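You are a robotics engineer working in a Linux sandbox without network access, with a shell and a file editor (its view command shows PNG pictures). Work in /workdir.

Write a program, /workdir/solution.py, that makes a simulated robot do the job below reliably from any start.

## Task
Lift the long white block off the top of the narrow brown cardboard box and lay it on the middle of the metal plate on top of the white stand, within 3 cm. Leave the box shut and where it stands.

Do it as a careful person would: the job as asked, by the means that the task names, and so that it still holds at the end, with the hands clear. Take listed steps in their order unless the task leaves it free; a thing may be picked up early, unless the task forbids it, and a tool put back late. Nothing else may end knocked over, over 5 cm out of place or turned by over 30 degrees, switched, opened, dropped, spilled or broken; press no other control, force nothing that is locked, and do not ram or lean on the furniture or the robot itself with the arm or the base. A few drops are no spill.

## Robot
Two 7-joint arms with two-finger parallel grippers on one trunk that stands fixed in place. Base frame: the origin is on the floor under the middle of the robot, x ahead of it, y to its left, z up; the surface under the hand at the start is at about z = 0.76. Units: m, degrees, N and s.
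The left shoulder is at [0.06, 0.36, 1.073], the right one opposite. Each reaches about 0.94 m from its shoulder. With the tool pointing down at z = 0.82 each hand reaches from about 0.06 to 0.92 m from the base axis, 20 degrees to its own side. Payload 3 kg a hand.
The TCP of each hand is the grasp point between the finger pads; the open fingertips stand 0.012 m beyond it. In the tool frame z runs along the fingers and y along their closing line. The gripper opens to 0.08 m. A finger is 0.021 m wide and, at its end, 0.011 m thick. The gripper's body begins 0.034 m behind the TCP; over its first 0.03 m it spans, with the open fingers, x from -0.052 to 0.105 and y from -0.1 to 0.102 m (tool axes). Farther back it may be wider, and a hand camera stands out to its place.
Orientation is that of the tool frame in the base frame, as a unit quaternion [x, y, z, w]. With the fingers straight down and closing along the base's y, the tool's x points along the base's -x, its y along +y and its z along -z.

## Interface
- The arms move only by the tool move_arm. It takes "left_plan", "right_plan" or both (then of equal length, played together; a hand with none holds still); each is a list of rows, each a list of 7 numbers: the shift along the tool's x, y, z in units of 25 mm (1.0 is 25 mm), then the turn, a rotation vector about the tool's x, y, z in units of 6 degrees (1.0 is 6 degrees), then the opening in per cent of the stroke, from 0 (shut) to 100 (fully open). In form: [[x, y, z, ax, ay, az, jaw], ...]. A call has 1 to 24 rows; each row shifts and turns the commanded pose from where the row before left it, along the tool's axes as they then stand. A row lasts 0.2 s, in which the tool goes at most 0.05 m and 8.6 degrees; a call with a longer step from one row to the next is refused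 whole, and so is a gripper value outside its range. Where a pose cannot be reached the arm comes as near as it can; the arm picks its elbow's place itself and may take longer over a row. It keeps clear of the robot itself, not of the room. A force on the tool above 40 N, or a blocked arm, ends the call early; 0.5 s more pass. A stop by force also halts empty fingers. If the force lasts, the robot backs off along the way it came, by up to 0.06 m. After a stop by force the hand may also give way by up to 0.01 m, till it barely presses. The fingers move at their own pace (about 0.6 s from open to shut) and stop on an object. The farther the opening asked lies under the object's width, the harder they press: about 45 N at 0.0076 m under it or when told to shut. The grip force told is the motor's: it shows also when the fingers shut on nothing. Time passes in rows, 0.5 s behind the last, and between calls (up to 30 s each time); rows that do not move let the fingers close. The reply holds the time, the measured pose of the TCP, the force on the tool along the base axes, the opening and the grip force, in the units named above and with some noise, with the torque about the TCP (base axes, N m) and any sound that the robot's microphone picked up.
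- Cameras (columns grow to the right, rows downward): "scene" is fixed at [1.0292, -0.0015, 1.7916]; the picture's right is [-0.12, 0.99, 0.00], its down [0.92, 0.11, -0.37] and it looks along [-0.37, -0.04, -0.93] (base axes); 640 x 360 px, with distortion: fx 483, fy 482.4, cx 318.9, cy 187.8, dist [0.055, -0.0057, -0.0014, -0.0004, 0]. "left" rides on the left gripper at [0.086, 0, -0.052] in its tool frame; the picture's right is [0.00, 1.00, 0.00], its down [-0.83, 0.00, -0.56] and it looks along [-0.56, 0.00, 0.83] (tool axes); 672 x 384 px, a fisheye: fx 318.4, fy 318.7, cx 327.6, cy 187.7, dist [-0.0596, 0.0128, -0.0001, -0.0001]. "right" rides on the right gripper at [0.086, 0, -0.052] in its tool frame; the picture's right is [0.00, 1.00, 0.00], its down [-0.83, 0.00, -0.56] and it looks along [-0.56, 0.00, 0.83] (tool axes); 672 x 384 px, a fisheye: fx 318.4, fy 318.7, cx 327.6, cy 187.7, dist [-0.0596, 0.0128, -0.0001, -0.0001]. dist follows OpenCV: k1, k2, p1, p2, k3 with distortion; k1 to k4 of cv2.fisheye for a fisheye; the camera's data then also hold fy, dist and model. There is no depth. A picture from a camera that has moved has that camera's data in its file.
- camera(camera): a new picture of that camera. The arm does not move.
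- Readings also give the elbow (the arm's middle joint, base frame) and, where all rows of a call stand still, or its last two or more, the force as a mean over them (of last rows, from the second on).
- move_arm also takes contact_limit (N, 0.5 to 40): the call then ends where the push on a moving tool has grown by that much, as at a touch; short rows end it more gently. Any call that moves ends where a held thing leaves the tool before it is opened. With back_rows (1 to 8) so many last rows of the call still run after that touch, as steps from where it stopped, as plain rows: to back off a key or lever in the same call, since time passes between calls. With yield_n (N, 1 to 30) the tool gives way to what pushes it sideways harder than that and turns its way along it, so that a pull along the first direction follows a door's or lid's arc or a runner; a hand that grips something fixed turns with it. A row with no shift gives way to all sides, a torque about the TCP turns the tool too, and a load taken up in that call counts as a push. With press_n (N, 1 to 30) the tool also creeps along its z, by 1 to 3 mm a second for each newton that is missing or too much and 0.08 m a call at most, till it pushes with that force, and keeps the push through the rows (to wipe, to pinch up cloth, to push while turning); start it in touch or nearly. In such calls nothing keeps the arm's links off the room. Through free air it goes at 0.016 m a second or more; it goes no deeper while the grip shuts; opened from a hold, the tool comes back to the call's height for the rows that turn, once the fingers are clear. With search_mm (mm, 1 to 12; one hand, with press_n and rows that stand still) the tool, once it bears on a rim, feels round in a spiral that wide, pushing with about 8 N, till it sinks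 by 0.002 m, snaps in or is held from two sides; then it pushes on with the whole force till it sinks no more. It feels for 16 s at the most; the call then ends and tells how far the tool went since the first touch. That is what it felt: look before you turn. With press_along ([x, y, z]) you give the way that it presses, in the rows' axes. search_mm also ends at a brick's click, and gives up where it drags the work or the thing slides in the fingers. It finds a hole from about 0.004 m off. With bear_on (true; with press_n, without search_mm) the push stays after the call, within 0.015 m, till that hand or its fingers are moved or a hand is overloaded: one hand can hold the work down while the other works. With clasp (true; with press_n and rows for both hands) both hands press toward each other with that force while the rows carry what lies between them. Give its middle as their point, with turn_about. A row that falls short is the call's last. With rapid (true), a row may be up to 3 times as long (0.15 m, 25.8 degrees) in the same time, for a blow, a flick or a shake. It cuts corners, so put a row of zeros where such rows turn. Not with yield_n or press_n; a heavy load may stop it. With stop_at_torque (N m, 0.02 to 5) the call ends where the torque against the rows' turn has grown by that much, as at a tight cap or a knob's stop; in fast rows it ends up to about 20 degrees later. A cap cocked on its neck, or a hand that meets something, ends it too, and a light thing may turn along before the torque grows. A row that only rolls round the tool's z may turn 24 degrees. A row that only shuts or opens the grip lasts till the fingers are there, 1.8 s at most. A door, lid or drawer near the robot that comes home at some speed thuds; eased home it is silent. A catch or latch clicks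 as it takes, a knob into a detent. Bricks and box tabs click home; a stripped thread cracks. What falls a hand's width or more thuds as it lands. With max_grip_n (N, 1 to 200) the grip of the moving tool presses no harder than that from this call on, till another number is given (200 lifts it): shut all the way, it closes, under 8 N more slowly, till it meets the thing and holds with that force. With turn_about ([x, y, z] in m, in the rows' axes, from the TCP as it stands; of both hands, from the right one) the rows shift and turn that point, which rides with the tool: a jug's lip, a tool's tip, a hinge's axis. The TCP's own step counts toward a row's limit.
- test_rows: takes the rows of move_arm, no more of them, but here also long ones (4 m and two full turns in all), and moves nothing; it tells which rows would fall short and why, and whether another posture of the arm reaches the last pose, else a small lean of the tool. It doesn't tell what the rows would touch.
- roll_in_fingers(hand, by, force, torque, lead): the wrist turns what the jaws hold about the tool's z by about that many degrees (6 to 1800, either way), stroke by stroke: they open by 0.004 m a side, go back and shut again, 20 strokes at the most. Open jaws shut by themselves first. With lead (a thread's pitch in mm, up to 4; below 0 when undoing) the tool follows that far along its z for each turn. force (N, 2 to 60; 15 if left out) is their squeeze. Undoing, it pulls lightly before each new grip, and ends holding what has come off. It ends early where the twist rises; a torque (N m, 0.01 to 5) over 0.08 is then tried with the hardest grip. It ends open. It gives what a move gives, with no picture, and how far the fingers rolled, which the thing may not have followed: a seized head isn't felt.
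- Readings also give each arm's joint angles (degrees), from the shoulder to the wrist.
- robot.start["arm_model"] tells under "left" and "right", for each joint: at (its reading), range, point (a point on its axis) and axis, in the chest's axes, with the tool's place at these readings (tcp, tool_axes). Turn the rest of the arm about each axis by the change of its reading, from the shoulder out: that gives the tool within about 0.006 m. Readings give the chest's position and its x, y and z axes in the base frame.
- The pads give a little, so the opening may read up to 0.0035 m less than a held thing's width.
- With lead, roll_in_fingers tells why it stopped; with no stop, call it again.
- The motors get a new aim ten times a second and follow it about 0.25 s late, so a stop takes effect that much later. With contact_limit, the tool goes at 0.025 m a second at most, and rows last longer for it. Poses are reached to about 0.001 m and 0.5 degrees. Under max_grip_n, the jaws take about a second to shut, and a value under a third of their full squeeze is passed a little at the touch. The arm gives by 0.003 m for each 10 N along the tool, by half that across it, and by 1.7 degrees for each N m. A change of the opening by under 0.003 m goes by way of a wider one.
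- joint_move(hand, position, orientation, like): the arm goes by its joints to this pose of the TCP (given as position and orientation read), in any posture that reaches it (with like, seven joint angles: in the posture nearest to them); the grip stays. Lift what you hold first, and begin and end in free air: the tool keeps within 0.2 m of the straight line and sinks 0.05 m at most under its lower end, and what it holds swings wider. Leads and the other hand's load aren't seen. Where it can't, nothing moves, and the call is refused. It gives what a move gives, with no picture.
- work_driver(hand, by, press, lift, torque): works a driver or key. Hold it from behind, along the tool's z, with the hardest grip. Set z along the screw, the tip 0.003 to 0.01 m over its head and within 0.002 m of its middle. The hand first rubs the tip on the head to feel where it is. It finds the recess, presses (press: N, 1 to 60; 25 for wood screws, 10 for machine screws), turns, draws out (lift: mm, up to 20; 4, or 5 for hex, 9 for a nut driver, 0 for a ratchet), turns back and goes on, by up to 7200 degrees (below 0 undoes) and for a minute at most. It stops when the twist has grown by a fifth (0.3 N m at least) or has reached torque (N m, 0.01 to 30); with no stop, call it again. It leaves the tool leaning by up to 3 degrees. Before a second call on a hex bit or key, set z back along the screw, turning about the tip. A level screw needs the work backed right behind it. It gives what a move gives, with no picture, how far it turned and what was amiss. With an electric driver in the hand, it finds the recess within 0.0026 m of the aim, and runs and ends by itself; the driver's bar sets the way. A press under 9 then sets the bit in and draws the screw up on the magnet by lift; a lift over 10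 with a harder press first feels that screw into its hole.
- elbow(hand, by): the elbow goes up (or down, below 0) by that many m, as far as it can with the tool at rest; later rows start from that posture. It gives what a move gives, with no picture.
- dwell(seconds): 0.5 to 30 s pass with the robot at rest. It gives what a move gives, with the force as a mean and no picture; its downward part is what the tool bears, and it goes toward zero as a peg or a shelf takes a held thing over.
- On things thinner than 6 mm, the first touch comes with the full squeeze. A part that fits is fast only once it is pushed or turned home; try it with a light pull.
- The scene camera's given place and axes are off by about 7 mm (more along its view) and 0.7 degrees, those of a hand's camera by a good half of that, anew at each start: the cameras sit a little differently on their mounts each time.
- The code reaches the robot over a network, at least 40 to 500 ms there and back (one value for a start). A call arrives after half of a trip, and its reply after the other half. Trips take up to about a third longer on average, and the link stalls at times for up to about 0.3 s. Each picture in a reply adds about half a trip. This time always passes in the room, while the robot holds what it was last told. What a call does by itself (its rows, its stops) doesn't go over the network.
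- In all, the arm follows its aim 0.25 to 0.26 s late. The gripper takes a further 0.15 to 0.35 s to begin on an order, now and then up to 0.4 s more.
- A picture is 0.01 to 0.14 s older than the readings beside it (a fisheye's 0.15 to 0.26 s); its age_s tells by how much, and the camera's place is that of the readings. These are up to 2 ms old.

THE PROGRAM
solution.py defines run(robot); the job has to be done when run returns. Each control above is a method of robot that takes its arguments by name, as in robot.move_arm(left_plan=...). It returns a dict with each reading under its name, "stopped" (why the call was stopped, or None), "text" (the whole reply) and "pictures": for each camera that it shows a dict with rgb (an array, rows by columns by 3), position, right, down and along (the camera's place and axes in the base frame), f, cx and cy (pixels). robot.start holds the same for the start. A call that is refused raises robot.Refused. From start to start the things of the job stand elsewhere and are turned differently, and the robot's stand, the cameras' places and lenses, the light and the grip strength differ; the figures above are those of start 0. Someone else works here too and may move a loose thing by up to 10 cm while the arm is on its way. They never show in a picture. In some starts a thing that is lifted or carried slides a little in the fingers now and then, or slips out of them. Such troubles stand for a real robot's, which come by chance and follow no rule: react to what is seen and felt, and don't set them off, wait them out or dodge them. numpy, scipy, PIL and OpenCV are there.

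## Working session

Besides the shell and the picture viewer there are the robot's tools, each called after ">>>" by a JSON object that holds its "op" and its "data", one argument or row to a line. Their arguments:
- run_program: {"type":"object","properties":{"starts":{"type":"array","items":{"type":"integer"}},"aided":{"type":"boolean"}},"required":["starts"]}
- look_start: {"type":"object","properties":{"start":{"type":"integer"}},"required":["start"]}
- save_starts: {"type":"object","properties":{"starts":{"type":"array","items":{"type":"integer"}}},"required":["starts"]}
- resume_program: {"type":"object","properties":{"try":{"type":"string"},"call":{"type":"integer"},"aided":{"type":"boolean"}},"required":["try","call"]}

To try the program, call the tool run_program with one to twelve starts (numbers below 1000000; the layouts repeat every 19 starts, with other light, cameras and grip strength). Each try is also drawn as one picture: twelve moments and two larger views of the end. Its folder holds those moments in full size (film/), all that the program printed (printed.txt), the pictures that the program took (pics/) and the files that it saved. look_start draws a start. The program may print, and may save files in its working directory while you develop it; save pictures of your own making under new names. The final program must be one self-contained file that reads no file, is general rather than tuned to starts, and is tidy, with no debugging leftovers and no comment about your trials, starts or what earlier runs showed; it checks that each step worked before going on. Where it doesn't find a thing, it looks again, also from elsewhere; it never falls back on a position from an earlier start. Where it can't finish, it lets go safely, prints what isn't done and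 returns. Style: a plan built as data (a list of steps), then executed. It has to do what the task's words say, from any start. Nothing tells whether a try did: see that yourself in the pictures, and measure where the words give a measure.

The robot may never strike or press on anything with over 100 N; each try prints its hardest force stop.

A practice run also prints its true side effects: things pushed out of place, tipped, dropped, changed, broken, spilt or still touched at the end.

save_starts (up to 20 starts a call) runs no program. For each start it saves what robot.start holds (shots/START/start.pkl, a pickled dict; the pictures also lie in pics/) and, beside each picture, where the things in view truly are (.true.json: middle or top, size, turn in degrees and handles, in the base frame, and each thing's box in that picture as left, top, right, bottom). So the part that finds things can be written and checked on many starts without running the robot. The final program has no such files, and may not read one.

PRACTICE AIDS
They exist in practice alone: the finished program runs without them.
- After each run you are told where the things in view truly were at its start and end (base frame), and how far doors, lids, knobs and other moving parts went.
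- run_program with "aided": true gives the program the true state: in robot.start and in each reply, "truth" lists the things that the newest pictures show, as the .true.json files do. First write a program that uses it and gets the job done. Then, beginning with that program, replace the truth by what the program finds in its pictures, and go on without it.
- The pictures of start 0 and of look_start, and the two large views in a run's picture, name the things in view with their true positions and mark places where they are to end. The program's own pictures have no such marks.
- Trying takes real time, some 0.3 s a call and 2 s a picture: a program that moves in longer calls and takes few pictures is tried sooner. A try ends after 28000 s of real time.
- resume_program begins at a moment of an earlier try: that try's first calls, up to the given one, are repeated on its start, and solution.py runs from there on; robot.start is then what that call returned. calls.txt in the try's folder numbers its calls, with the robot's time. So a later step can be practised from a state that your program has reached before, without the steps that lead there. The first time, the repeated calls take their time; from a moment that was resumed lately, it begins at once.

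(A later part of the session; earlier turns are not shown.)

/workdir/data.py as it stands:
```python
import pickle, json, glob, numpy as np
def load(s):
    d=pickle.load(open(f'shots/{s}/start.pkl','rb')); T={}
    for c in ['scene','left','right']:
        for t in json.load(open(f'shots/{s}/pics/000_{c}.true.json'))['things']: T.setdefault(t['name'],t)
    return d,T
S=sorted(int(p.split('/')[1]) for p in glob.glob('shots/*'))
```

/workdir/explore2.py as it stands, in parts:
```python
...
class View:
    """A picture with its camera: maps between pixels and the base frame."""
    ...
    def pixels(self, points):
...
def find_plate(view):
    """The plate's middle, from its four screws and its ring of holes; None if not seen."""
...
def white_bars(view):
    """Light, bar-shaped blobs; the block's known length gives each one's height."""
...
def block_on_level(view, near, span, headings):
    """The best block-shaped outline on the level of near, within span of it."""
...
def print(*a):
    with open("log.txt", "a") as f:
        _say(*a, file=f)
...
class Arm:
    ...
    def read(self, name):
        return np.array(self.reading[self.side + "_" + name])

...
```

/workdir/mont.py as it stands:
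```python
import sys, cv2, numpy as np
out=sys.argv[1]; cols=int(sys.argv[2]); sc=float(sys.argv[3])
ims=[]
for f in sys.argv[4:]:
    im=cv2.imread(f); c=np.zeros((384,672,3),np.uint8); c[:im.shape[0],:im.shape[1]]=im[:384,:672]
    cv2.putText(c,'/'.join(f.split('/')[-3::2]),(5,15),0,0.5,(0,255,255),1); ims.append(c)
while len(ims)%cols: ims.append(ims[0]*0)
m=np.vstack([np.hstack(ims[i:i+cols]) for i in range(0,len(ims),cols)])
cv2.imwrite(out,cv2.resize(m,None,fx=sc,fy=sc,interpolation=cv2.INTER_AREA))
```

>>> {"op": "run_program", "data": {
  "starts": [4,5,6,7,8,9,10,12,13,14],
  "aided": true
}}

```text
start 4: the program ran to its end; ended at 42 s after 27 calls; force stops 0; side effects: none; picture: runs/007_start4/film.png
truly, at the start (base frame, m): white block middle [0.627, -0.016, 0.883]; mounting plate top [0.9, -0.19, 0.928], turned -90.0 degrees; cardboard box lid middle [0.661, 0.005, 0.874], turned to -0.0 degrees (shut 0.0, open 150.0); cardboard box middle [0.657, 0.005, 0.816], turned -93.0 degrees; yellow sticky flag middle [0.599, -0.219, 0.779], turned 178.0 degrees; black board middle [0.634, -0.227, 0.768], turned -92.0 degrees; yellow sticky flag middle [0.535, -0.202, 0.777], turned 85.0 degrees; usb lead middle [0.666, 0.154, 0.764]; flat usb plug middle [0.516, 0.306, 0.764], turned -5.0 degrees; data plug middle [0.612, 0.305, 0.764], turned 30.0 degrees; yellow sticky flag middle [0.574, -0.468, 0.76], turned 138.0 degrees; data lead middle [0.767, 0.092, 0.766]; white stand middle [0.958, -0.195, 0.844], turned -90.0 degrees; control box middle [0.88, -0.198, 0.798], turned -90.0 degrees; small screwdriver middle [0.613, -0.544, 0.767], turned -53.0 degrees
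truly, at the end (base frame, m): white block middle [0.622, -0.015, 0.883]; mounting plate top [0.9, -0.19, 0.928], turned -90.0 degrees; white stand middle [0.958, -0.195, 0.844], turned -90.0 degrees; servo plug middle [0.921, -0.453, 0.815], turned -84.0 degrees; servo lead middle [0.95, -0.431, 0.815]; grey link plate middle [0.98, -0.407, 0.823], turned -109.0 degrees; servo lead middle [0.945, -0.433, 0.812]; pink relay middle [0.911, -0.416, 0.792], turned -72.0 degrees; control box middle [0.88, -0.198, 0.798], turned -90.0 degrees; black heat sink middle [0.921, -0.449, 0.788], turned -84.0 degrees; black servo middle [0.955, -0.398, 0.781], turned -84.0 degrees; small transformer middle [0.93, -0.482, 0.786], turned -92.0 degrees; parts tray middle [0.98, -0.439, 0.785], turned -84.0 degrees; grey gearbox middle [1.025, -0.406, 0.796], turned -109.0 degrees; stepper motor middle [0.98, -0.469, 0.793], turned -80.0 degrees; red circuit board middle [1.033, -0.469, 0.814], turned -84.0 degrees
truly, parts that move: cardboard box lid turns from 0 (shut) to 150 (open) degrees: -0 at the start, -0 to -0 on the way, -0 at the end; self test button slides from 0 (shut) to 2 (open) mm: -0 at the start, -0 to -0 on the way, -0 at the end; home button slides from 0 (shut) to 2 (open) mm: -0 at the start, -0 to -0 on the way, -0 at the end; clear button slides from 0 (shut) to 2 (open) mm: -0 at the start, -0 to -0 on the way, -0 at the end; control box power switch turns from -9 (shut) to 9 (open) degrees: 9 at the start, 9 to 9 on the way, 9 at the end

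start 5: the program ran to its end; ended at 42 s after 31 calls; force stops 0; side effects: none; picture: runs/007_start5/film.png
truly, at the start (base frame, m): white block middle [0.674, 0.002, 0.883]; mounting plate top [0.9, -0.19, 0.928], turned -90.0 degrees; cardboard box lid middle [0.661, 0.005, 0.874], turned to -0.0 degrees (shut 0.0, open 150.0); flat usb plug middle [0.516, 0.306, 0.764], turned -5.0 degrees; cardboard box middle [0.657, 0.005, 0.816], turned -93.0 degrees; usb lead middle [0.666, 0.154, 0.764]; data plug middle [0.612, 0.306, 0.764], turned 30.0 degrees; jog button middle [0.68, 0.42, 0.803], slid to -0.0 (shut 0.0, open 0.003); yellow sticky flag middle [0.599, -0.219, 0.779], turned 178.0 degrees
truly, at the end (base frame, m): white block middle [0.892, -0.186, 0.936]; mounting plate top [0.9, -0.19, 0.928], turned -90.0 degrees; white stand middle [0.958, -0.195, 0.844], turned -90.0 degrees; servo plug middle [0.921, -0.453, 0.815], turned -84.0 degrees; servo lead middle [0.95, -0.431, 0.815]; grey link plate middle [0.98, -0.406, 0.823], turned -109.0 degrees; servo lead middle [0.945, -0.433, 0.812]; pink relay middle [0.911, -0.416, 0.792], turned -72.0 degrees; control box middle [0.88, -0.198, 0.798], turned -90.0 degrees; black heat sink middle [0.921, -0.449, 0.788], turned -84.0 degrees; black servo middle [0.955, -0.398, 0.781], turned -84.0 degrees; small transformer middle [0.93, -0.482, 0.786], turned -92.0 degrees; parts tray middle [0.98, -0.439, 0.785], turned -84.0 degrees; grey gearbox middle [1.025, -0.406, 0.796], turned -109.0 degrees; stepper motor middle [0.98, -0.469, 0.793], turned -80.0 degrees; red circuit board middle [1.034, -0.469, 0.814], turned -84.0 degrees
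truly, parts that move: cardboard box lid turns from 0 (shut) to 150 (open) degrees: -0 at the start, -0 to -0 on the way, -0 at the end; jog button slides from 0 (shut) to 3 (open) mm: -0 at the start, -0 to -0 on the way, -0 at the end; self test button slides from 0 (shut) to 2 (open) mm: -0 at the start, -0 to -0 on the way, -0 at the end; home button slides from 0 (shut) to 2 (open) mm: -0 at the start, -0 to -0 on the way, -0 at the end; clear button slides from 0 (shut) to 2 (open) mm: -0 at the start, -0 to -0 on the way, -0 at the end; control box power switch turns from -9 (shut) to 9 (open) degrees: 9 at the start, 9 to 9 on the way, 9 at the end

start 6: the program ran to its end; ended at 40 s after 31 calls; force stops 0; side effects: none; picture: runs/007_start6/film.png
truly, at the start (base frame, m): white block middle [0.657, 0.023, 0.883]; mounting plate top [0.9, -0.19, 0.928], turned -90.0 degrees; cardboard box lid middle [0.661, 0.005, 0.874], turned to -0.0 degrees (shut 0.0, open 150.0); yellow sticky flag middle [0.599, -0.219, 0.779], turned 178.0 degrees; black board middle [0.634, -0.227, 0.768], turned -92.0 degrees; yellow sticky flag middle [0.535, -0.202, 0.777], turned 85.0 degrees; flat usb plug middle [0.516, 0.306, 0.764], turned -5.0 degrees; yellow sticky flag middle [0.574, -0.468, 0.76], turned 138.0 degrees; data plug middle [0.612, 0.305, 0.764], turned 30.0 degrees; cardboard box middle [0.657, 0.005, 0.816], turned -93.0 degrees; small screwdriver middle [0.613, -0.544, 0.767], turned -53.0 degrees; usb lead middle [0.666, 0.154, 0.764]; driver bit middle [0.679, -0.549, 0.763], turned -88.0 degrees; sticky note pad middle [0.66, -0.589, 0.769], turned -70.0 degrees; jog button middle [0.68, 0.42, 0.803], slid to -0.0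 (shut 0.0, open 0.003); yellow jar lid middle [0.761, -0.644, 0.844], turned -90.0 degrees
truly, at the end (base frame, m): white block middle [0.896, -0.186, 0.936]; mounting plate top [0.9, -0.19, 0.928], turned -90.0 degrees; white stand middle [0.958, -0.195, 0.844], turned -90.0 degrees; servo plug middle [0.921, -0.453, 0.815], turned -84.0 degrees; servo lead middle [0.95, -0.431, 0.815]; grey link plate middle [0.98, -0.407, 0.823], turned -109.0 degrees; servo lead middle [0.945, -0.433, 0.812]; pink relay middle [0.911, -0.416, 0.792], turned -72.0 degrees; control box middle [0.88, -0.198, 0.798], turned -90.0 degrees; black heat sink middle [0.921, -0.449, 0.788], turned -84.0 degrees; black servo middle [0.955, -0.398, 0.781], turned -84.0 degrees; small transformer middle [0.93, -0.482, 0.786], turned -92.0 degrees; parts tray middle [0.98, -0.439, 0.785], turned -84.0 degrees; grey gearbox middle [1.025, -0.406, 0.796], turned -109.0 degrees; stepper motor middle [0.98, -0.469, 0.793], turned -80.0 degrees; red circuit board middle [1.033, -0.469, 0.814], turned -84.0 degrees
truly, parts that move: cardboard box lid turns from 0 (shut) to 150 (open) degrees: -0 at the start, -0 to -0 on the way, -0 at the end; jog button slides from 0 (shut) to 3 (open) mm: -0 at the start, -0 to -0 on the way, -0 at the end; self test button slides from 0 (shut) to 2 (open) mm: -0 at the start, -0 to -0 on the way, -0 at the end; home button slides from 0 (shut) to 2 (open) mm: -0 at the start, -0 to -0 on the way, -0 at the end; clear button slides from 0 (shut) to 2 (open) mm: -0 at the start, -0 to -0 on the way, -0 at the end; control box power switch turns from -9 (shut) to 9 (open) degrees: 9 at the start, 9 to 9 on the way, 9 at the end

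start 7: the program ran to its end; ended at 46 s after 31 calls; force stops 0; side effects: none; picture: runs/007_start7/film.png
truly, at the start (base frame, m): white block middle [0.706, 0.034, 0.883]; mounting plate top [0.9, -0.14, 0.928], turned -90.0 degrees; cardboard box lid middle [0.661, 0.055, 0.874], turned to -0.0 degrees (shut 0.0, open 150.0); yellow sticky flag middle [0.599, -0.169, 0.779], turned 178.0 degrees; yellow sticky flag middle [0.535, -0.152, 0.777], turned 85.0 degrees; black board middle [0.634, -0.177, 0.768], turned -92.0 degrees; cardboard box middle [0.657, 0.055, 0.816], turned -93.0 degrees; usb lead middle [0.666, 0.204, 0.764]; yellow sticky flag middle [0.574, -0.418, 0.76], turned 138.0 degrees; data plug middle [0.612, 0.355, 0.764], turned 30.0 degrees; red stop knob middle [0.742, 0.47, 0.819], slid to 0.0 (shut 0.0, open 0.007); data lead middle [0.767, 0.142, 0.766]; jog button middle [0.68, 0.47, 0.803], slid to -0.0 (shut 0.0, open 0.003); small screwdriver middle [0.613, -0.494, 0.767], turned -53.0 degrees; flat usb plug middle [0.516, 0.356, 0.764], turned -5.0 degrees
truly, at the end (base frame, m): white block middle [0.896, -0.138, 0.936]; mounting plate top [0.9, -0.14, 0.928], turned -90.0 degrees; white stand middle [0.958, -0.145, 0.844], turned -90.0 degrees; grey link plate middle [0.98, -0.357, 0.823], turned -109.0 degrees; servo lead middle [0.95, -0.381, 0.815]; servo plug middle [0.921, -0.403, 0.815], turned -84.0 degrees; servo lead middle [0.945, -0.383, 0.812]; pink relay middle [0.911, -0.366, 0.792], turned -72.0 degrees; control box middle [0.88, -0.148, 0.798], turned -90.0 degrees; black heat sink middle [0.921, -0.399, 0.788], turned -84.0 degrees; black servo middle [0.955, -0.348, 0.781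], turned -84.0 degrees; small transformer middle [0.93, -0.432, 0.786], turned -92.0 degrees; grey gearbox middle [1.025, -0.356, 0.796], turned -109.0 degrees; parts tray middle [0.98, -0.389, 0.785], turned -84.0 degrees; stepper motor middle [0.98, -0.419, 0.793], turned -80.0 degrees; red circuit board middle [1.033, -0.419, 0.814], turned -84.0 degrees
truly, parts that move: cardboard box lid turns from 0 (shut) to 150 (open) degrees: -0 at the start, -0 to -0 on the way, -0 at the end; red stop knob slides from 0 (shut) to 7 (open) mm: 0 at the start, 0 to 0 on the way, 0 at the end; jog button slides from 0 (shut) to 3 (open) mm: -0 at the start, -0 to -0 on the way, -0 at the end; control box power switch turns from -9 (shut) to 9 (open) degrees: 9 at the start, 9 to 9 on the way, 9 at the end; self test button slides from 0 (shut) to 2 (open) mm: -0 at the start, -0 to -0 on the way, -0 at the end; home button slides from 0 (shut) to 2 (open) mm: -0 at the start, -0 to -0 on the way, -0 at the end; clear button slides from 0 (shut) to 2 (open) mm: -0 at the start, -0 to -0 on the way, -0 at the end

start 8: the program ran to its end; ended at 45 s after 31 calls; force stops 0; side effects: none; picture: runs/007_start8/film.png
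truly, at the start (base frame, m): white block middle [0.676, 0.085, 0.883]; mounting plate top [0.9, -0.09, 0.928], turned -90.0 degrees; cardboard box lid middle [0.661, 0.105, 0.874], turned to -0.0 degrees (shut 0.0, open 150.0); cardboard box middle [0.657, 0.105, 0.816], turned -93.0 degrees; yellow sticky flag middle [0.574, -0.368, 0.76], turned 138.0 degrees; usb lead middle [0.666, 0.254, 0.764]; yellow sticky flag middle [0.599, -0.119, 0.779], turned 178.0 degrees; small screwdriver middle [0.613, -0.444, 0.767], turned -53.0 degrees; yellow sticky flag middle [0.535, -0.102, 0.777], turned 85.0 degrees; data lead middle [0.767, 0.193, 0.766]; black board middle [0.634, -0.126, 0.768], turned -92.0 degrees; driver bit middle [0.679, -0.448, 0.763], turned -88.0 degrees; sticky note pad middle [0.66, -0.489, 0.769], turned -70.0 degrees; data plug middle [0.612, 0.406, 0.764], turned 30.0 degrees; yellow jar lid middle [0.761, -0.544, 0.844], turned -90.0 degrees; yellow pencil middle [0.714, -0.476, 0.764], turned -92.0 degrees
truly, at the end (base frame, m): white block middle [0.898, -0.095, 0.936]; mounting plate top [0.9, -0.09, 0.928], turned -90.0 degrees; white stand middle [0.958, -0.095, 0.844], turned -90.0 degrees; servo lead middle [0.95, -0.331, 0.815]; grey link plate middle [0.98, -0.306, 0.823], turned -109.0 degrees; servo plug middle [0.921, -0.353, 0.815], turned -84.0 degrees; servo lead middle [0.945, -0.333, 0.812]; pink relay middle [0.911, -0.316, 0.792], turned -72.0 degrees; black heat sink middle [0.921, -0.349, 0.788], turned -84.0 degrees; control box middle [0.88, -0.098, 0.798], turned -90.0 degrees; black servo middle [0.955, -0.298, 0.781], turned -84.0 degrees; small transformer middle [0.93, -0.382, 0.786], turned -92.0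 degrees; parts tray middle [0.98, -0.339, 0.785], turned -84.0 degrees; grey gearbox middle [1.025, -0.306, 0.796], turned -109.0 degrees; stepper motor middle [0.98, -0.369, 0.793], turned -80.0 degrees; red circuit board middle [1.034, -0.369, 0.814], turned -84.0 degrees
truly, parts that move: cardboard box lid turns from 0 (shut) to 150 (open) degrees: -0 at the start, -0 to -0 on the way, -0 at the end; control box power switch turns from -9 (shut) to 9 (open) degrees: 9 at the start, 9 to 9 on the way, 9 at the end; self test button slides from 0 (shut) to 2 (open) mm: -0 at the start, -0 to -0 on the way, -0 at the end; home button slides from 0 (shut) to 2 (open) mm: -0 at the start, -0 to -0 on the way, -0 at the end; clear button slides from 0 (shut) to 2 (open) mm: -0 at the start, -0 to -0 on the way, -0 at the end

start 9: the program ran to its end; ended at 41 s after 31 calls; force stops 0; side effects: none; picture: runs/007_start9/film.png
truly, at the start (base frame, m): white block middle [0.679, 0.002, 0.883]; mounting plate top [0.9, -0.19, 0.928], turned -90.0 degrees; cardboard box lid middle [0.661, 0.005, 0.874], turned to -0.0 degrees (shut 0.0, open 150.0); yellow sticky flag middle [0.574, -0.468, 0.76], turned 138.0 degrees; yellow sticky flag middle [0.599, -0.219, 0.779], turned 178.0 degrees; black board middle [0.634, -0.227, 0.768], turned -92.0 degrees; yellow sticky flag middle [0.535, -0.202, 0.777], turned 85.0 degrees; small screwdriver middle [0.613, -0.544, 0.767], turned -53.0 degrees; data plug middle [0.612, 0.305, 0.764], turned 30.0 degrees; flat usb plug middle [0.516, 0.306, 0.764], turned -5.0 degrees; usb lead middle [0.666, 0.154, 0.764]; driver bit middle [0.679, -0.549, 0.763], turned -88.0 degrees; jog button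 middle [0.68, 0.42, 0.803], slid to -0.0 (shut 0.0, open 0.003); yellow jar lid middle [0.761, -0.644, 0.844], turned -90.0 degrees; red stop knob middle [0.742, 0.42, 0.819], slid to 0.0 (shut 0.0, open 0.007); control box power switch middle [0.802, -0.237, 0.796], turned to 9.0 degrees (shut -9.0, open 9.0)
truly, at the end (base frame, m): white block middle [0.897, -0.193, 0.936]; mounting plate top [0.9, -0.19, 0.928], turned -90.0 degrees; white stand middle [0.958, -0.195, 0.844], turned -90.0 degrees; servo plug middle [0.921, -0.453, 0.815], turned -84.0 degrees; servo lead middle [0.95, -0.431, 0.815]; servo lead middle [0.945, -0.433, 0.812]; grey link plate middle [0.98, -0.407, 0.823], turned -109.0 degrees; pink relay middle [0.911, -0.416, 0.792], turned -72.0 degrees; control box middle [0.88, -0.198, 0.798], turned -90.0 degrees; black heat sink middle [0.921, -0.449, 0.788], turned -84.0 degrees; black servo middle [0.955, -0.398, 0.781], turned -84.0 degrees; small transformer middle [0.93, -0.482, 0.786], turned -92.0 degrees; parts tray middle [0.98, -0.439, 0.785], turned -84.0 degrees; grey gearbox middle [1.025, -0.406, 0.796], turned -109.0 degrees; stepper motor middle [0.98, -0.469, 0.793], turned -80.0 degrees; red circuit board middle [1.033, -0.469, 0.814], turned -84.0 degrees
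truly, parts that move: cardboard box lid turns from 0 (shut) to 150 (open) degrees: -0 at the start, -0 to -0 on the way, -0 at the end; jog button slides from 0 (shut) to 3 (open) mm: -0 at the start, -0 to -0 on the way, -0 at the end; red stop knob slides from 0 (shut) to 7 (open) mm: 0 at the start, 0 to 0 on the way, 0 at the end; control box power switch turns from -9 (shut) to 9 (open) degrees: 9 at the start, 9 to 9 on the way, 9 at the end; self test button slides from 0 (shut) to 2 (open) mm: -0 at the start, -0 to -0 on the way, -0 at the end; home button slides from 0 (shut) to 2 (open) mm: -0 at the start, -0 to -0 on the way, -0 at the end; clear button slides from 0 (shut) to 2 (open) mm: -0 at the start, -0 to -0 on the way, -0 at the end

start 10: the program ran to its end; ended at 43 s after 27 calls; force stops 0; side effects: white block was dropped, not set down; picture: runs/007_start10/film.png
truly, at the start (base frame, m): white block middle [0.671, -0.014, 0.883]; mounting plate top [0.9, -0.19, 0.928], turned -90.0 degrees; cardboard box lid middle [0.661, 0.005, 0.874], turned to -0.0 degrees (shut 0.0, open 150.0); cardboard box middle [0.657, 0.005, 0.816], turned -93.0 degrees; usb lead middle [0.666, 0.154, 0.764]; data plug middle [0.612, 0.306, 0.764], turned 30.0 degrees; flat usb plug middle [0.516, 0.306, 0.764], turned -5.0 degrees; data lead middle [0.767, 0.093, 0.766]; jog button middle [0.68, 0.42, 0.803], slid to -0.0 (shut 0.0, open 0.003); red stop knob middle [0.742, 0.42, 0.819], slid to 0.0 (shut 0.0, open 0.007); jog pendant middle [0.71, 0.42, 0.78], turned -90.0 degrees
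truly, at the end (base frame, m): white block middle [0.655, -0.012, 0.883]; mounting plate top [0.9, -0.19, 0.928], turned -90.0 degrees; white stand middle [0.958, -0.195, 0.844], turned -90.0 degrees; control box power switch middle [0.802, -0.236, 0.796], turned to 9.0 degrees (shut -9.0, open 9.0); servo plug middle [0.921, -0.453, 0.815], turned -84.0 degrees; servo lead middle [0.95, -0.431, 0.815]; grey link plate middle [0.98, -0.406, 0.823], turned -109.0 degrees; servo lead middle [0.945, -0.433, 0.812]; pink relay middle [0.911, -0.416, 0.792], turned -72.0 degrees; control box middle [0.88, -0.198, 0.798], turned -90.0 degrees; black heat sink middle [0.921, -0.449, 0.788], turned -84.0 degrees; black servo middle [0.955, -0.398, 0.781], turned -84.0 degrees; small transformer middle [0.93, -0.482, 0.786], turned -92.0 degrees; parts tray middle [0.98, -0.439, 0.785], turned -84.0 degrees; grey gearbox middle [1.025, -0.406, 0.796], turned -109.0 degrees; stepper motor middle [0.98, -0.469, 0.793], turned -80.0 degrees
truly, parts that move: cardboard box lid turns from 0 (shut) to 150 (open) degrees: -0 at the start, -0 to -0 on the way, -0 at the end; jog button slides from 0 (shut) to 3 (open) mm: -0 at the start, -0 to -0 on the way, -0 at the end; red stop knob slides from 0 (shut) to 7 (open) mm: 0 at the start, 0 to 0 on the way, 0 at the end; control box power switch turns from -9 (shut) to 9 (open) degrees: 9 at the start, 9 to 9 on the way, 9 at the end; self test button slides from 0 (shut) to 2 (open) mm: -0 at the start, -0 to -0 on the way, -0 at the end; home button slides from 0 (shut) to 2 (open) mm: -0 at the start, -0 to -0 on the way, -0 at the end; clear button slides from 0 (shut) to 2 (open) mm: -0 at the start, -0 to -0 on the way,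 -0 at the end

start 12: the program ran to its end; ended at 49 s after 31 calls; force stops 0; side effects: none; picture: runs/007_start12/film.png
truly, at the start (base frame, m): white block middle [0.612, 0.011, 0.883]; mounting plate top [0.9, -0.19, 0.928], turned -90.0 degrees; cardboard box lid middle [0.661, 0.005, 0.874], turned to -0.0 degrees (shut 0.0, open 150.0); usb lead middle [0.666, 0.154, 0.764]; data plug middle [0.612, 0.306, 0.764], turned 30.0 degrees; flat usb plug middle [0.516, 0.306, 0.764], turned -5.0 degrees; cardboard box middle [0.657, 0.005, 0.816], turned -93.0 degrees; yellow sticky flag middle [0.535, -0.202, 0.777], turned 85.0 degrees; jog button middle [0.68, 0.42, 0.803], slid to -0.0 (shut 0.0, open 0.003); yellow sticky flag middle [0.599, -0.219, 0.779], turned 178.0 degrees; red stop knob middle [0.742, 0.42, 0.819], slid to 0.0 (shut 0.0, open 0.007); data lead middle [0.767, 0.093, 0.766]; black board middle [0.634, -0.226, 0.768], turned -92.0 degrees
truly, at the end (base frame, m): white block middle [0.895, -0.19, 0.936]; mounting plate top [0.9, -0.19, 0.928], turned -90.0 degrees; white stand middle [0.958, -0.195, 0.844], turned -90.0 degrees; servo plug middle [0.921, -0.453, 0.815], turned -84.0 degrees; servo lead middle [0.95, -0.431, 0.815]; grey link plate middle [0.98, -0.406, 0.823], turned -109.0 degrees; servo lead middle [0.945, -0.433, 0.812]; pink relay middle [0.911, -0.416, 0.792], turned -72.0 degrees; control box middle [0.88, -0.198, 0.798], turned -90.0 degrees; black heat sink middle [0.921, -0.449, 0.788], turned -84.0 degrees; black servo middle [0.955, -0.398, 0.781], turned -84.0 degrees; small transformer middle [0.93, -0.482, 0.786], turned -92.0 degrees; parts tray middle [0.98, -0.439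, 0.785], turned -84.0 degrees; grey gearbox middle [1.025, -0.406, 0.796], turned -109.0 degrees; stepper motor middle [0.98, -0.469, 0.793], turned -80.0 degrees; red circuit board middle [1.034, -0.469, 0.814], turned -84.0 degrees
truly, parts that move: cardboard box lid turns from 0 (shut) to 150 (open) degrees: -0 at the start, -0 to -0 on the way, -0 at the end; jog button slides from 0 (shut) to 3 (open) mm: -0 at the start, -0 to -0 on the way, -0 at the end; red stop knob slides from 0 (shut) to 7 (open) mm: 0 at the start, 0 to 0 on the way, 0 at the end; self test button slides from 0 (shut) to 2 (open) mm: -0 at the start, -0 to -0 on the way, -0 at the end; home button slides from 0 (shut) to 2 (open) mm: -0 at the start, -0 to -0 on the way, -0 at the end; clear button slides from 0 (shut) to 2 (open) mm: -0 at the start, -0 to -0 on the way, -0 at the end; control box power switch turns from -9 (shut) to 9 (open) degrees: 9 at the start, 9 to 9 on the way, 9 at the end

start 13: the program ran to its end; ended at 48 s after 31 calls; force stops 0; side effects: none; picture: runs/007_start13/film.png
truly, at the start (base frame, m): white block middle [0.649, 0.174, 0.883]; mounting plate top [0.9, -0.04, 0.928], turned -90.0 degrees; cardboard box lid middle [0.661, 0.155, 0.874], turned to -0.0 degrees (shut 0.0, open 150.0); yellow sticky flag middle [0.599, -0.069, 0.779], turned 178.0 degrees; yellow sticky flag middle [0.535, -0.052, 0.777], turned 85.0 degrees; black board middle [0.634, -0.077, 0.768], turned -92.0 degrees; flat usb plug middle [0.516, 0.456, 0.764], turned -5.0 degrees; cardboard box middle [0.657, 0.155, 0.816], turned -93.0 degrees; yellow sticky flag middle [0.574, -0.318, 0.76], turned 138.0 degrees; usb lead middle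 [0.666, 0.304, 0.764]; data plug middle [0.612, 0.455, 0.764], turned 30.0 degrees; small screwdriver middle [0.613, -0.394, 0.767], turned -53.0 degrees
truly, at the end (base frame, m): white block middle [0.894, -0.04, 0.936]; mounting plate top [0.9, -0.04, 0.928], turned -90.0 degrees; white stand middle [0.958, -0.045, 0.844], turned -90.0 degrees; grey link plate middle [0.98, -0.257, 0.823], turned -109.0 degrees; servo lead middle [0.95, -0.281, 0.815]; servo plug middle [0.921, -0.303, 0.815], turned -84.0 degrees; servo lead middle [0.945, -0.283, 0.812]; pink relay middle [0.911, -0.266, 0.792], turned -72.0 degrees; black heat sink middle [0.921, -0.299, 0.788], turned -84.0 degrees; black servo middle [0.955, -0.248, 0.781], turned -84.0 degrees; control box middle [0.88, -0.048, 0.798], turned -90.0 degrees; small transformer middle [0.93, -0.332, 0.786], turned -92.0 degrees; grey gearbox middle [1.025, -0.256, 0.796], turned -109.0 degrees; parts tray middle [0.98, -0.289, 0.785], turned -84.0 degrees; stepper motor middle [0.98, -0.319, 0.793], turned -80.0 degrees; red circuit board middle [1.033, -0.319, 0.814], turned -84.0 degrees
truly, parts that move: cardboard box lid turns from 0 (shut) to 150 (open) degrees: -0 at the start, -0 to -0 on the way, -0 at the end; self test button slides from 0 (shut) to 2 (open) mm: -0 at the start, -0 to -0 on the way, -0 at the end; home button slides from 0 (shut) to 2 (open) mm: -0 at the start, -0 to -0 on the way, -0 at the end; clear button slides from 0 (shut) to 2 (open) mm: -0 at the start, -0 to -0 on the way, -0 at the end; control box power switch turns from -9 (shut) to 9 (open) degrees: 9 at the start, 9 to 9 on the way, 9 at the end

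start 14: the program ran to its end; ended at 45 s after 31 calls; force stops 0; side effects: none; picture: runs/007_start14/film.png
truly, at the start (base frame, m): white block middle [0.662, 0.08, 0.883]; mounting plate top [0.95, -0.14, 0.928], turned -90.0 degrees; yellow sticky flag middle [0.585, -0.152, 0.777], turned 85.0 degrees; yellow sticky flag middle [0.649, -0.169, 0.779], turned 178.0 degrees; cardboard box lid middle [0.711, 0.055, 0.874], turned to -0.0 degrees (shut 0.0, open 150.0); black board middle [0.684, -0.176, 0.768], turned -92.0 degrees; yellow sticky flag middle [0.624, -0.418, 0.76], turned 138.0 degrees; flat usb plug middle [0.566, 0.356, 0.764], turned -5.0 degrees
truly, at the end (base frame, m): white block middle [0.946, -0.14, 0.936]; mounting plate top [0.95, -0.14, 0.928], turned -90.0 degrees; white stand middle [1.008, -0.145, 0.844], turned -90.0 degrees; servo plug middle [0.971, -0.403, 0.815], turned -84.0 degrees; servo lead middle [1.0, -0.381, 0.815]; servo lead middle [0.995, -0.383, 0.812]; grey link plate middle [1.03, -0.356, 0.823], turned -109.0 degrees; pink relay middle [0.961, -0.366, 0.792], turned -72.0 degrees; control box middle [0.93, -0.148, 0.798], turned -90.0 degrees; black heat sink middle [0.971, -0.399, 0.788], turned -84.0 degrees; black servo middle [1.005, -0.348, 0.781], turned -84.0 degrees; small transformer middle [0.98, -0.432, 0.786], turned -92.0 degrees; parts tray middle [1.03, -0.389, 0.785], turned -84.0 degrees; grey gearbox middle [1.075, -0.356, 0.796], turned -109.0 degrees; stepper motor middle [1.03, -0.419, 0.793], turned -80.0 degrees; red circuit board middle [1.084, -0.419, 0.814], turned -84.0 degrees
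truly, parts that move: cardboard box lid turns from 0 (shut) to 150 (open) degrees: -0 at the start, -0 to -0 on the way, -0 at the end; self test button slides from 0 (shut) to 2 (open) mm: -0 at the start, -0 to -0 on the way, -0 at the end; home button slides from 0 (shut) to 2 (open) mm: -0 at the start, -0 to -0 on the way, -0 at the end; clear button slides from 0 (shut) to 2 (open) mm: -0 at the start, -0 to -0 on the way, -0 at the end; control box power switch turns from -9 (shut) to 9 (open) degrees: 9 at the start, 9 to 9 on the way, 9 at the end
```

```bash
cd /workdir; for s in 4 10; do echo == $s; tail -n +18 runs/007_start$s/log.txt | grep -v '^bars' | cut -c1-330 | head -12; done; echo; for s in 5 6 7 8 9 12 13 14; do echo $s $(grep TRUE runs/007_start$s/log.txt | sed -n '1p;5,8p' | sed 's/ *TRUE//') $(grep '^end' runs/007_start$s/log.txt | sed 's/.*score=//'); done
```

```text
== 4
    21.1 [ 0.6022 -0.0155  0.9165] 0.05 0.0 [0.8 0.3 0. ]  [] [[0.627, -0.016, 0.883]]
    23.4 [ 0.6006 -0.0145  0.8906] 0.05 0.1 [ 0.9 -1.1  1.5]  [] [[0.627, -0.016, 0.883]]
    24.4 [ 0.6002 -0.0145  0.8917] 0.05 0.1 [-0.5  0.1 -0.4]  [] [[0.627, -0.016, 0.883]]
        TRUE [0.627, -0.016, 0.883] 0.891
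    27.6 [ 0.6002 -0.0144  0.8919] 0.0228 6.5 [0.3 0.2 0.2]  [] [[0.627, -0.016, 0.883]]
    29.9 [ 0.6005 -0.0131  0.9883] 0.0002 9.9 [-1.1 -0.2  0.6] stopped in row 5 (right hand): the held thing left the tool; the commanded pose is now the measured one [] [[0.622, -0.015, 0.883]]
        TRUE [0.622, -0.015, 0.883] 0.891
        TRUE [0.622, -0.015, 0.883] 0.891
    32.3 [ 0.6015 -0.0131  1.0293] 0.0002 9.3 [0.5 0.5 1. ]  [] [[0.622, -0.015, 0.883]]
    34.8 [ 0.8299 -0.204   1.0745] 0.0799 0.0 [-0.1 -0.5 -0.1]  [] [[0.622, -0.015, 0.883]]
        TRUE [0.622, -0.015, 0.883] 0.891
end Sighting(middle=array([ 0.88623362, -0.16230551,  0.94962836]), heading=np.float64(-74.0), score=np.float32(0.2292017))
== 10
    21.6 [ 0.6507 -0.0129  0.918 ] 0.0499 0.1 [-0.8  0.7 -0.1]  [] [[0.671, -0.014, 0.883]]
    23.8 [ 0.6514 -0.0113  0.8916] 0.0499 0.0 [ 0.1  0.3 -0.3]  [] [[0.671, -0.014, 0.883]]
    24.8 [ 0.6513 -0.011   0.8933] 0.0499 0.0 [-0.3 -0.1 -0.4]  [] [[0.671, -0.014, 0.883]]
        TRUE [0.671, -0.014, 0.883] 0.891
    28.3 [ 0.6515 -0.0114  0.8935] 0.0232 4.8 [ 0.5 -0.3  0.2]  [] [[0.671, -0.012, 0.883]]
    30.9 [ 0.6525 -0.0119  0.9899] 0.0129 0.0 [-0.3  0.   0.3] stopped in row 5 (right hand): the held thing left the tool; the commanded pose is now the measured one [] [[0.655, -0.012, 0.883]]
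        TRUE [0.655, -0.012, 0.883] 0.891
        TRUE [0.655, -0.012, 0.883] 0.891
    33.1 [ 0.652  -0.0115  1.0299] 0.0 26.7 [-0.7  0.3  1. ]  [] [[0.655, -0.012, 0.883]]
    36.1 [ 0.8391 -0.1998  1.0746] 0.08 0.0 [-0.1  0.3 -0.3]  [] [[0.655, -0.012, 0.883]]
        TRUE [0.655, -0.012, 0.883] 0.891
end Sighting(middle=array([ 0.92212218, -0.1881054 ,  0.95079839]), heading=np.float64(0.0), score=np.float32(0.25386703))

5 [0.674, 0.002, 0.883] 0.891 [0.674, 0.002, 0.883] 0.891 [0.674, 0.007, 0.973] 0.981 [0.893, -0.185, 0.972] 0.98 [0.892, -0.186, 0.936] 0.944 np.float32(0.7282673))
6 [0.657, 0.023, 0.883] 0.891 [0.657, 0.023, 0.883] 0.891 [0.658, 0.026, 0.979] 0.987 [0.893, -0.187, 0.98] 0.988 [0.896, -0.186, 0.936] 0.944 np.float32(0.59173894))
7 [0.706, 0.034, 0.883] 0.891 [0.707, 0.033, 0.883] 0.891 [0.708, 0.035, 0.975] 0.983 [0.893, -0.137, 0.976] 0.984 [0.896, -0.138, 0.936] 0.944 np.float32(0.43201604))
8 [0.676, 0.085, 0.883] 0.891 [0.676, 0.085, 0.883] 0.891 [0.677, 0.086, 0.972] 0.98 [0.9, -0.096, 0.976] 0.984 [0.898, -0.095, 0.936] 0.945 np.float32(0.45543122))
9 [0.679, 0.002, 0.883] 0.891 [0.679, 0.002, 0.883] 0.891 [0.679, -0.003, 0.964] 0.973 [0.898, -0.195, 0.966] 0.974 [0.897, -0.193, 0.936] 0.944 np.float32(0.71661276))
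12 [0.612, 0.011, 0.883] 0.891 [0.612, 0.011, 0.883] 0.891 [0.613, 0.01, 0.98] 0.988 [0.898, -0.189, 0.979] 0.987 [0.895, -0.19, 0.936] 0.944 np.float32(0.7134264))
13 [0.649, 0.174, 0.883] 0.891 [0.649, 0.174, 0.883] 0.891 [0.651, 0.174, 0.978] 0.987 [0.892, -0.039, 0.979] 0.987 [0.894, -0.04, 0.936] 0.944 np.float32(0.4005059))
14 [0.662, 0.08, 0.883] 0.891 [0.662, 0.08, 0.883] 0.891 [0.662, 0.079, 0.973] 0.981 [0.947, -0.14, 0.975] 0.984 [0.946, -0.14, 0.936] 0.944 np.float32(0.68056995))
```

```bash
cd /workdir; sed -n '14,20p' runs/007_start10/calls.txt | tr '\n' ';'; echo; sed -n '14,20p' runs/007_start4/calls.txt | tr '\n' ';'; cat > solution.py <<'E'
import numpy as np
from scipy.spatial.transform import Rotation as R
def run(robot):
    def show(r):
        print(r['clock'],r['right_position'],r['right_gripper_width'],r['right_finger_force'],(r['stopped'] or '')[:70],[(t['centre'],t['top_z']) for t in r.get('truth',[]) if t['name']=='white block'])
        return r
    r=show(robot.move_arm(right_plan=[[0,0,0,0,0,0,0]],max_grip_n=20))
    up=(R.from_quat(r['right_orientation']).inv().apply([0,0,0.02])/0.025).tolist()
    show(robot.move_arm(right_plan=[up+[0,0,0,0]]*5))
    show(robot.dwell(seconds=1)); robot.camera(camera='right')
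E
```

```text
14 24.8 s move_arm;15 25.0 s camera;16 28.3 s move_arm;17 30.9 s move_arm;18 31.2 s camera;19 31.6 s camera;20 33.1 s move_arm;
14 24.4 s move_arm;15 24.8 s camera;16 27.6 s move_arm;17 29.9 s move_arm;18 30.2 s camera;19 30.7 s camera;20 32.3 s move_arm;
```

>>> {"op": "resume_program", "data": {
  "try": "007_start10",
  "call": 15,
  "aided": true
}}

```text
start 10: the program ran to its end; ended at 33 s after 4 calls; force stops 0; side effects: white block is still touched; picture: runs/008_start10/film.png
truly, at the start (base frame, m): white block middle [0.671, -0.014, 0.883]; mounting plate top [0.9, -0.19, 0.928], turned -90.0 degrees; cardboard box lid middle [0.661, 0.005, 0.874], turned to -0.0 degrees (shut 0.0, open 150.0); cardboard box middle [0.657, 0.005, 0.816], turned -93.0 degrees; usb lead middle [0.666, 0.154, 0.764]; data plug middle [0.612, 0.306, 0.764], turned 30.0 degrees; flat usb plug middle [0.516, 0.306, 0.764], turned -5.0 degrees; data lead middle [0.767, 0.093, 0.766]; jog button middle [0.68, 0.42, 0.803], slid to -0.0 (shut 0.0, open 0.003); red stop knob middle [0.742, 0.42, 0.819], slid to 0.0 (shut 0.0, open 0.007); jog pendant middle [0.71, 0.42, 0.78], turned -90.0 degrees
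truly, at the end (base frame, m): white block middle [0.668, -0.013, 0.973]; mounting plate top [0.9, -0.19, 0.928], turned -90.0 degrees; cardboard box lid middle [0.661, 0.005, 0.874], turned to -0.0 degrees (shut 0.0, open 150.0); cardboard box middle [0.657, 0.005, 0.816], turned -93.0 degrees; data lead middle [0.767, 0.093, 0.766]; usb lead middle [0.666, 0.154, 0.764]; self test button middle [0.802, -0.166, 0.798], slid to -0.0 (shut 0.0, open 0.002); home button middle [0.802, -0.19, 0.797], slid to -0.0 (shut 0.0, open 0.002); yellow sticky flag middle [0.599, -0.219, 0.779], turned 178.0 degrees; yellow sticky flag middle [0.535, -0.202, 0.777], turned 85.0 degrees; black board middle [0.634, -0.226, 0.768], turned -92.0 degrees; clear button middle [0.802, -0.212, 0.796], slid to -0.0 (shut 0.0, open 0.002); control box power switch middle [0.802, -0.236, 0.796], turned to 9.0 degrees (shut -9.0, open 9.0); control box middle [0.88, -0.198, 0.798], turned -90.0 degrees; supply lead middle [0.918, 0.049, 0.767]; white stand middle [0.958, -0.195, 0.844], turned -90.0 degrees
truly, parts that move: cardboard box lid turns from 0 (shut) to 150 (open) degrees: -0 at the start, -0 to -0 on the way, -0 at the end; jog button slides from 0 (shut) to 3 (open) mm: -0 at the start, -0 to -0 on the way, -0 at the end; red stop knob slides from 0 (shut) to 7 (open) mm: 0 at the start, 0 to 0 on the way, 0 at the end; control box power switch turns from -9 (shut) to 9 (open) degrees: 9 at the start, 9 to 9 on the way, 9 at the end; self test button slides from 0 (shut) to 2 (open) mm: -0 at the start, -0 to -0 on the way, -0 at the end; home button slides from 0 (shut) to 2 (open) mm: -0 at the start, -0 to -0 on the way, -0 at the end; clear button slides from 0 (shut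) to 2 (open) mm: -0 at the start, -0 to -0 on the way, -0 at the end
28.0 [0.6522, -0.0115, 0.8936] 0.0186 13.9  [([0.671, -0.013, 0.884], 0.894)]
30.4 [0.6529, -0.0126, 0.9933] 0.0176 9.9  [([0.667, -0.013, 0.972], 1.003)]
32.2 [0.6529, -0.0126, 0.9931] 0.0113 17.4  [([0.668, -0.013, 0.973], 1.004)]
```

>>> {"op": "resume_program", "data": {
  "try": "007_start4",
  "call": 15,
  "aided": true
}}

```text
start 4: the program ran to its end; ended at 30 s after 4 calls; force stops 0; side effects: none; picture: runs/009_start4/film.png
truly, at the start (base frame, m): white block middle [0.627, -0.016, 0.883]; mounting plate top [0.9, -0.19, 0.928], turned -90.0 degrees; cardboard box lid middle [0.661, 0.005, 0.874], turned to -0.0 degrees (shut 0.0, open 150.0); cardboard box middle [0.657, 0.005, 0.816], turned -93.0 degrees; yellow sticky flag middle [0.599, -0.219, 0.779], turned 178.0 degrees; black board middle [0.634, -0.227, 0.768], turned -92.0 degrees; yellow sticky flag middle [0.535, -0.202, 0.777], turned 85.0 degrees; usb lead middle [0.666, 0.154, 0.764]; flat usb plug middle [0.516, 0.306, 0.764], turned -5.0 degrees; data plug middle [0.612, 0.305, 0.764], turned 30.0 degrees; yellow sticky flag middle [0.574, -0.468, 0.76], turned 138.0 degrees; data lead middle [0.767, 0.092, 0.766]; white stand middle [0.958, -0.195, 0.844], turned -90.0 degrees; control box middle [0.88, -0.198, 0.798], turned -90.0 degrees; small screwdriver middle [0.613, -0.544, 0.767], turned -53.0 degrees
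truly, at the end (base frame, m): white block middle [0.602, -0.014, 0.883]; mounting plate top [0.9, -0.19, 0.928], turned -90.0 degrees; cardboard box lid middle [0.661, 0.005, 0.874], turned to -0.0 degrees (shut 0.0, open 150.0); cardboard box middle [0.657, 0.005, 0.816], turned -93.0 degrees; usb lead middle [0.666, 0.154, 0.764]; yellow sticky flag middle [0.535, -0.202, 0.777], turned 85.0 degrees; yellow sticky flag middle [0.599, -0.219, 0.779], turned 178.0 degrees; data lead middle [0.767, 0.092, 0.766]; black board middle [0.634, -0.227, 0.768], turned -92.0 degrees; self test button middle [0.802, -0.166, 0.798], slid to -0.0 (shut 0.0, open 0.002); home button middle [0.802, -0.19, 0.797], slid to -0.0 (shut 0.0, open 0.002); clear button middle [0.802, -0.212, 0.796], slid to -0.0 (shut 0.0, open 0.002); control box power switch middle [0.802, -0.237, 0.796], turned to 9.0 degrees (shut -9.0, open 9.0); control box middle [0.88, -0.198, 0.798], turned -90.0 degrees; data plug middle [0.612, 0.305, 0.764], turned 30.0 degrees; supply lead middle [0.918, 0.049, 0.767]
truly, parts that move: cardboard box lid turns from 0 (shut) to 150 (open) degrees: -0 at the start, -0 to -0 on the way, -0 at the end; self test button slides from 0 (shut) to 2 (open) mm: -0 at the start, -0 to -0 on the way, -0 at the end; home button slides from 0 (shut) to 2 (open) mm: -0 at the start, -0 to -0 on the way, -0 at the end; clear button slides from 0 (shut) to 2 (open) mm: -0 at the start, -0 to -0 on the way, -0 at the end; control box power switch turns from -9 (shut) to 9 (open) degrees: 9 at the start, 9 to 9 on the way, 9 at the end
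25.5 [0.6004, -0.0141, 0.8924] 0.0147 20.6  [([0.627, -0.016, 0.885], 0.897)]
27.8 [0.6002, -0.0131, 0.9913] 0.0 16.5 stopped in row 5 (right hand): the held thing left the tool; the comma [([0.602, -0.014, 0.883], 0.891)]
29.6 [0.6002, -0.0131, 0.9912] 0.0 16.6  [([0.602, -0.014, 0.883], 0.891)]
```

```bash
cd /workdir; cat >> data.py <<'E'
import cv2
def pic(f):
    d=json.load(open(f[:-4]+'.json')); d['rgb']=cv2.imread(f)[...,::-1].copy(); return d
E
cat > t4.py <<'E'
import explore2 as X, re, builtins
from data import *
for s in [4,5,6,7,8,9,10,12,13,14]:
    fs=sorted(glob.glob(f'runs/007_start{s}/pics/*right.png'))
    log=open(f'runs/007_start{s}/log.txt').read()
    B=np.array(eval(re.findall(r'TRUE (\[.*?\])',log)[-1])); P=np.array(load(s)[1]['mounting plate']['top'])
    pl=X.find_plate(X.View(pic(fs[1]))); o=f'{s} plate {pl.score:.1f} {((pl.middle-P)*1000).round()} '
    for f in [fs[1]]+fs[-3:]:
        v=X.View(pic(f)); r=X.block_on_level(v,pl.middle+[0,0,.016],0.085,np.arange(-90,90,3.))
        e=np.linalg.norm((r.middle-pl.middle-(B-P))[:2])*1000
        bars=[b.score for b in X.white_bars(v) if np.linalg.norm((b.middle-B)[:2])<0.03]
        o+=f'| {r.score:.2f} {e:3.0f} {bars} '
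    print(o)
E
python3 t4.py; python3 mont.py z.png 3 0.6 $(for s in 7 13; do ls runs/007_start$s/pics/*right.png | tail -3; done)
```

```text
4 plate 9.3 [-8. -1.  6.] | 0.39 314 [] | 0.35 319 [] | 0.68 409 [7] | 0.59 334 [10] 
5 plate 9.1 [-5.  6. -2.] | 0.29  86 [] | 0.68   5 [] | 0.82   6 [3] | 0.83   5 [5] 
6 plate 9.5 [-8.  4.  6.] | 0.28  81 [] | 0.59   4 [] | 0.85   2 [5] | 0.85   4 [6] 
7 plate 9.5 [-2.  3.  1.] | 0.35  74 [] | 0.42   3 [] | 0.85   3 [3] | 0.86   3 [7] 
8 plate 9.2 [-5. -5. -1.] | 0.30  81 [] | 0.43   4 [] | 0.82   6 [3] | 0.84   4 [6] 
9 plate 9.6 [-7. -6. -8.] | 0.33  90 [] | 0.67   5 [] | 0.83   5 [4] | 0.83   5 [5] 
10 plate 9.5 [-3.  1.  7.] | 0.31 299 [] | 0.28 312 [] | 0.60 388 [7] | 0.60 303 [9] 
12 plate 8.6 [-6. -0.  6.] | 0.30  87 [] | 0.71   5 [] | 0.83   5 [4] | 0.84   5 [6] 
13 plate 9.5 [-6.  0.  4.] | 0.37  72 [] | 0.41   4 [] | 0.76   5 [] | 0.86   5 [6] 
14 plate 9.6 [-8. -2.  1.] | 0.30 103 [] | 0.66   4 [] | 0.82   4 [2] | 0.86   4 [6] 
```

View /workdir/z.png

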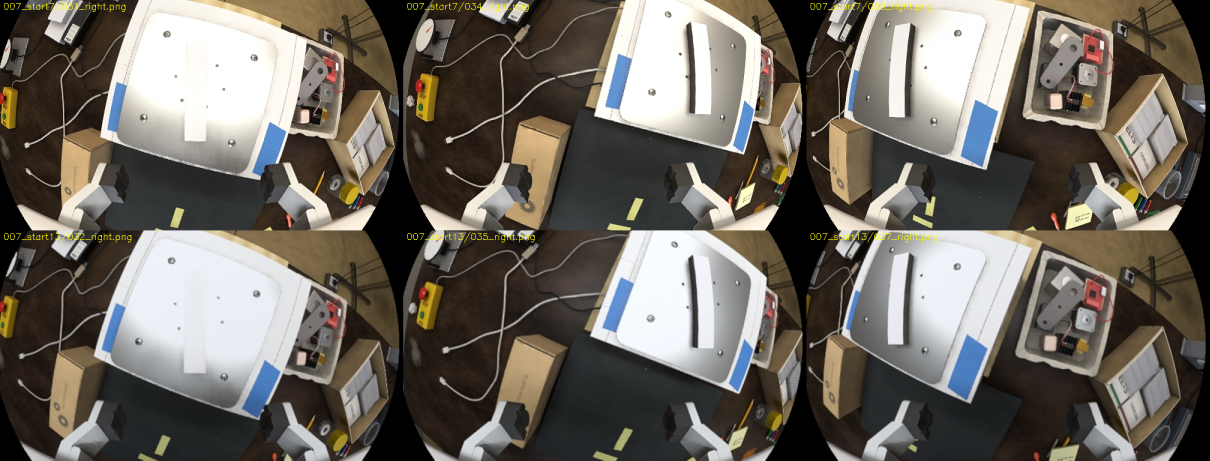

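```bash
cd /workdir; cat > t5.py <<'E'
import explore2 as X
from data import *
for s in [4,10]:
    fs=sorted(glob.glob(f'runs/007_start{s}/pics/*right.png')); pl=X.find_plate(X.View(pic(fs[1])))
    for f in fs[-2:]:
        r=X.block_on_level(X.View(pic(f)),pl.middle+[0,0,.016],0.085,np.arange(-90,90,3.)); print(s,(r.middle-pl.middle).round(3),r.heading,r.score)
ims=[]
for f,p in [('shots/4/pics/000_right.png',[0.627,-0.016,0.883]),('shots/9/pics/000_left.png',[0.679,0.002,0.883]),('shots/8/pics/000_right.png',[0.676,0.085,0.883]),('shots/8/pics/000_scene.png',[0.676,0.085,0.883]),(sorted(glob.glob('runs/007_start7/pics/*right.png'))[-2],[0.896,-0.138,0.936])]:
    d=pic(f); c=X.View(d).pixels(np.array(p)); ims.append(cv2.resize(cv2.getRectSubPix(d['rgb'],(80,160),tuple(c)),None,fx=3,fy=3,interpolation=cv2.INTER_CUBIC))
cv2.imwrite('z.png',np.hstack(ims)[...,::-1])
E
python3 t5.py
```

```text
4 [ 0.04  -0.082  0.016] 0.0 0.6833439
4 [0.043 0.083 0.016] 0.0 0.59395313
10 [ 0.041 -0.084  0.016] 0.0 0.5989651
10 [0.043 0.084 0.016] 0.0 0.5962503
```

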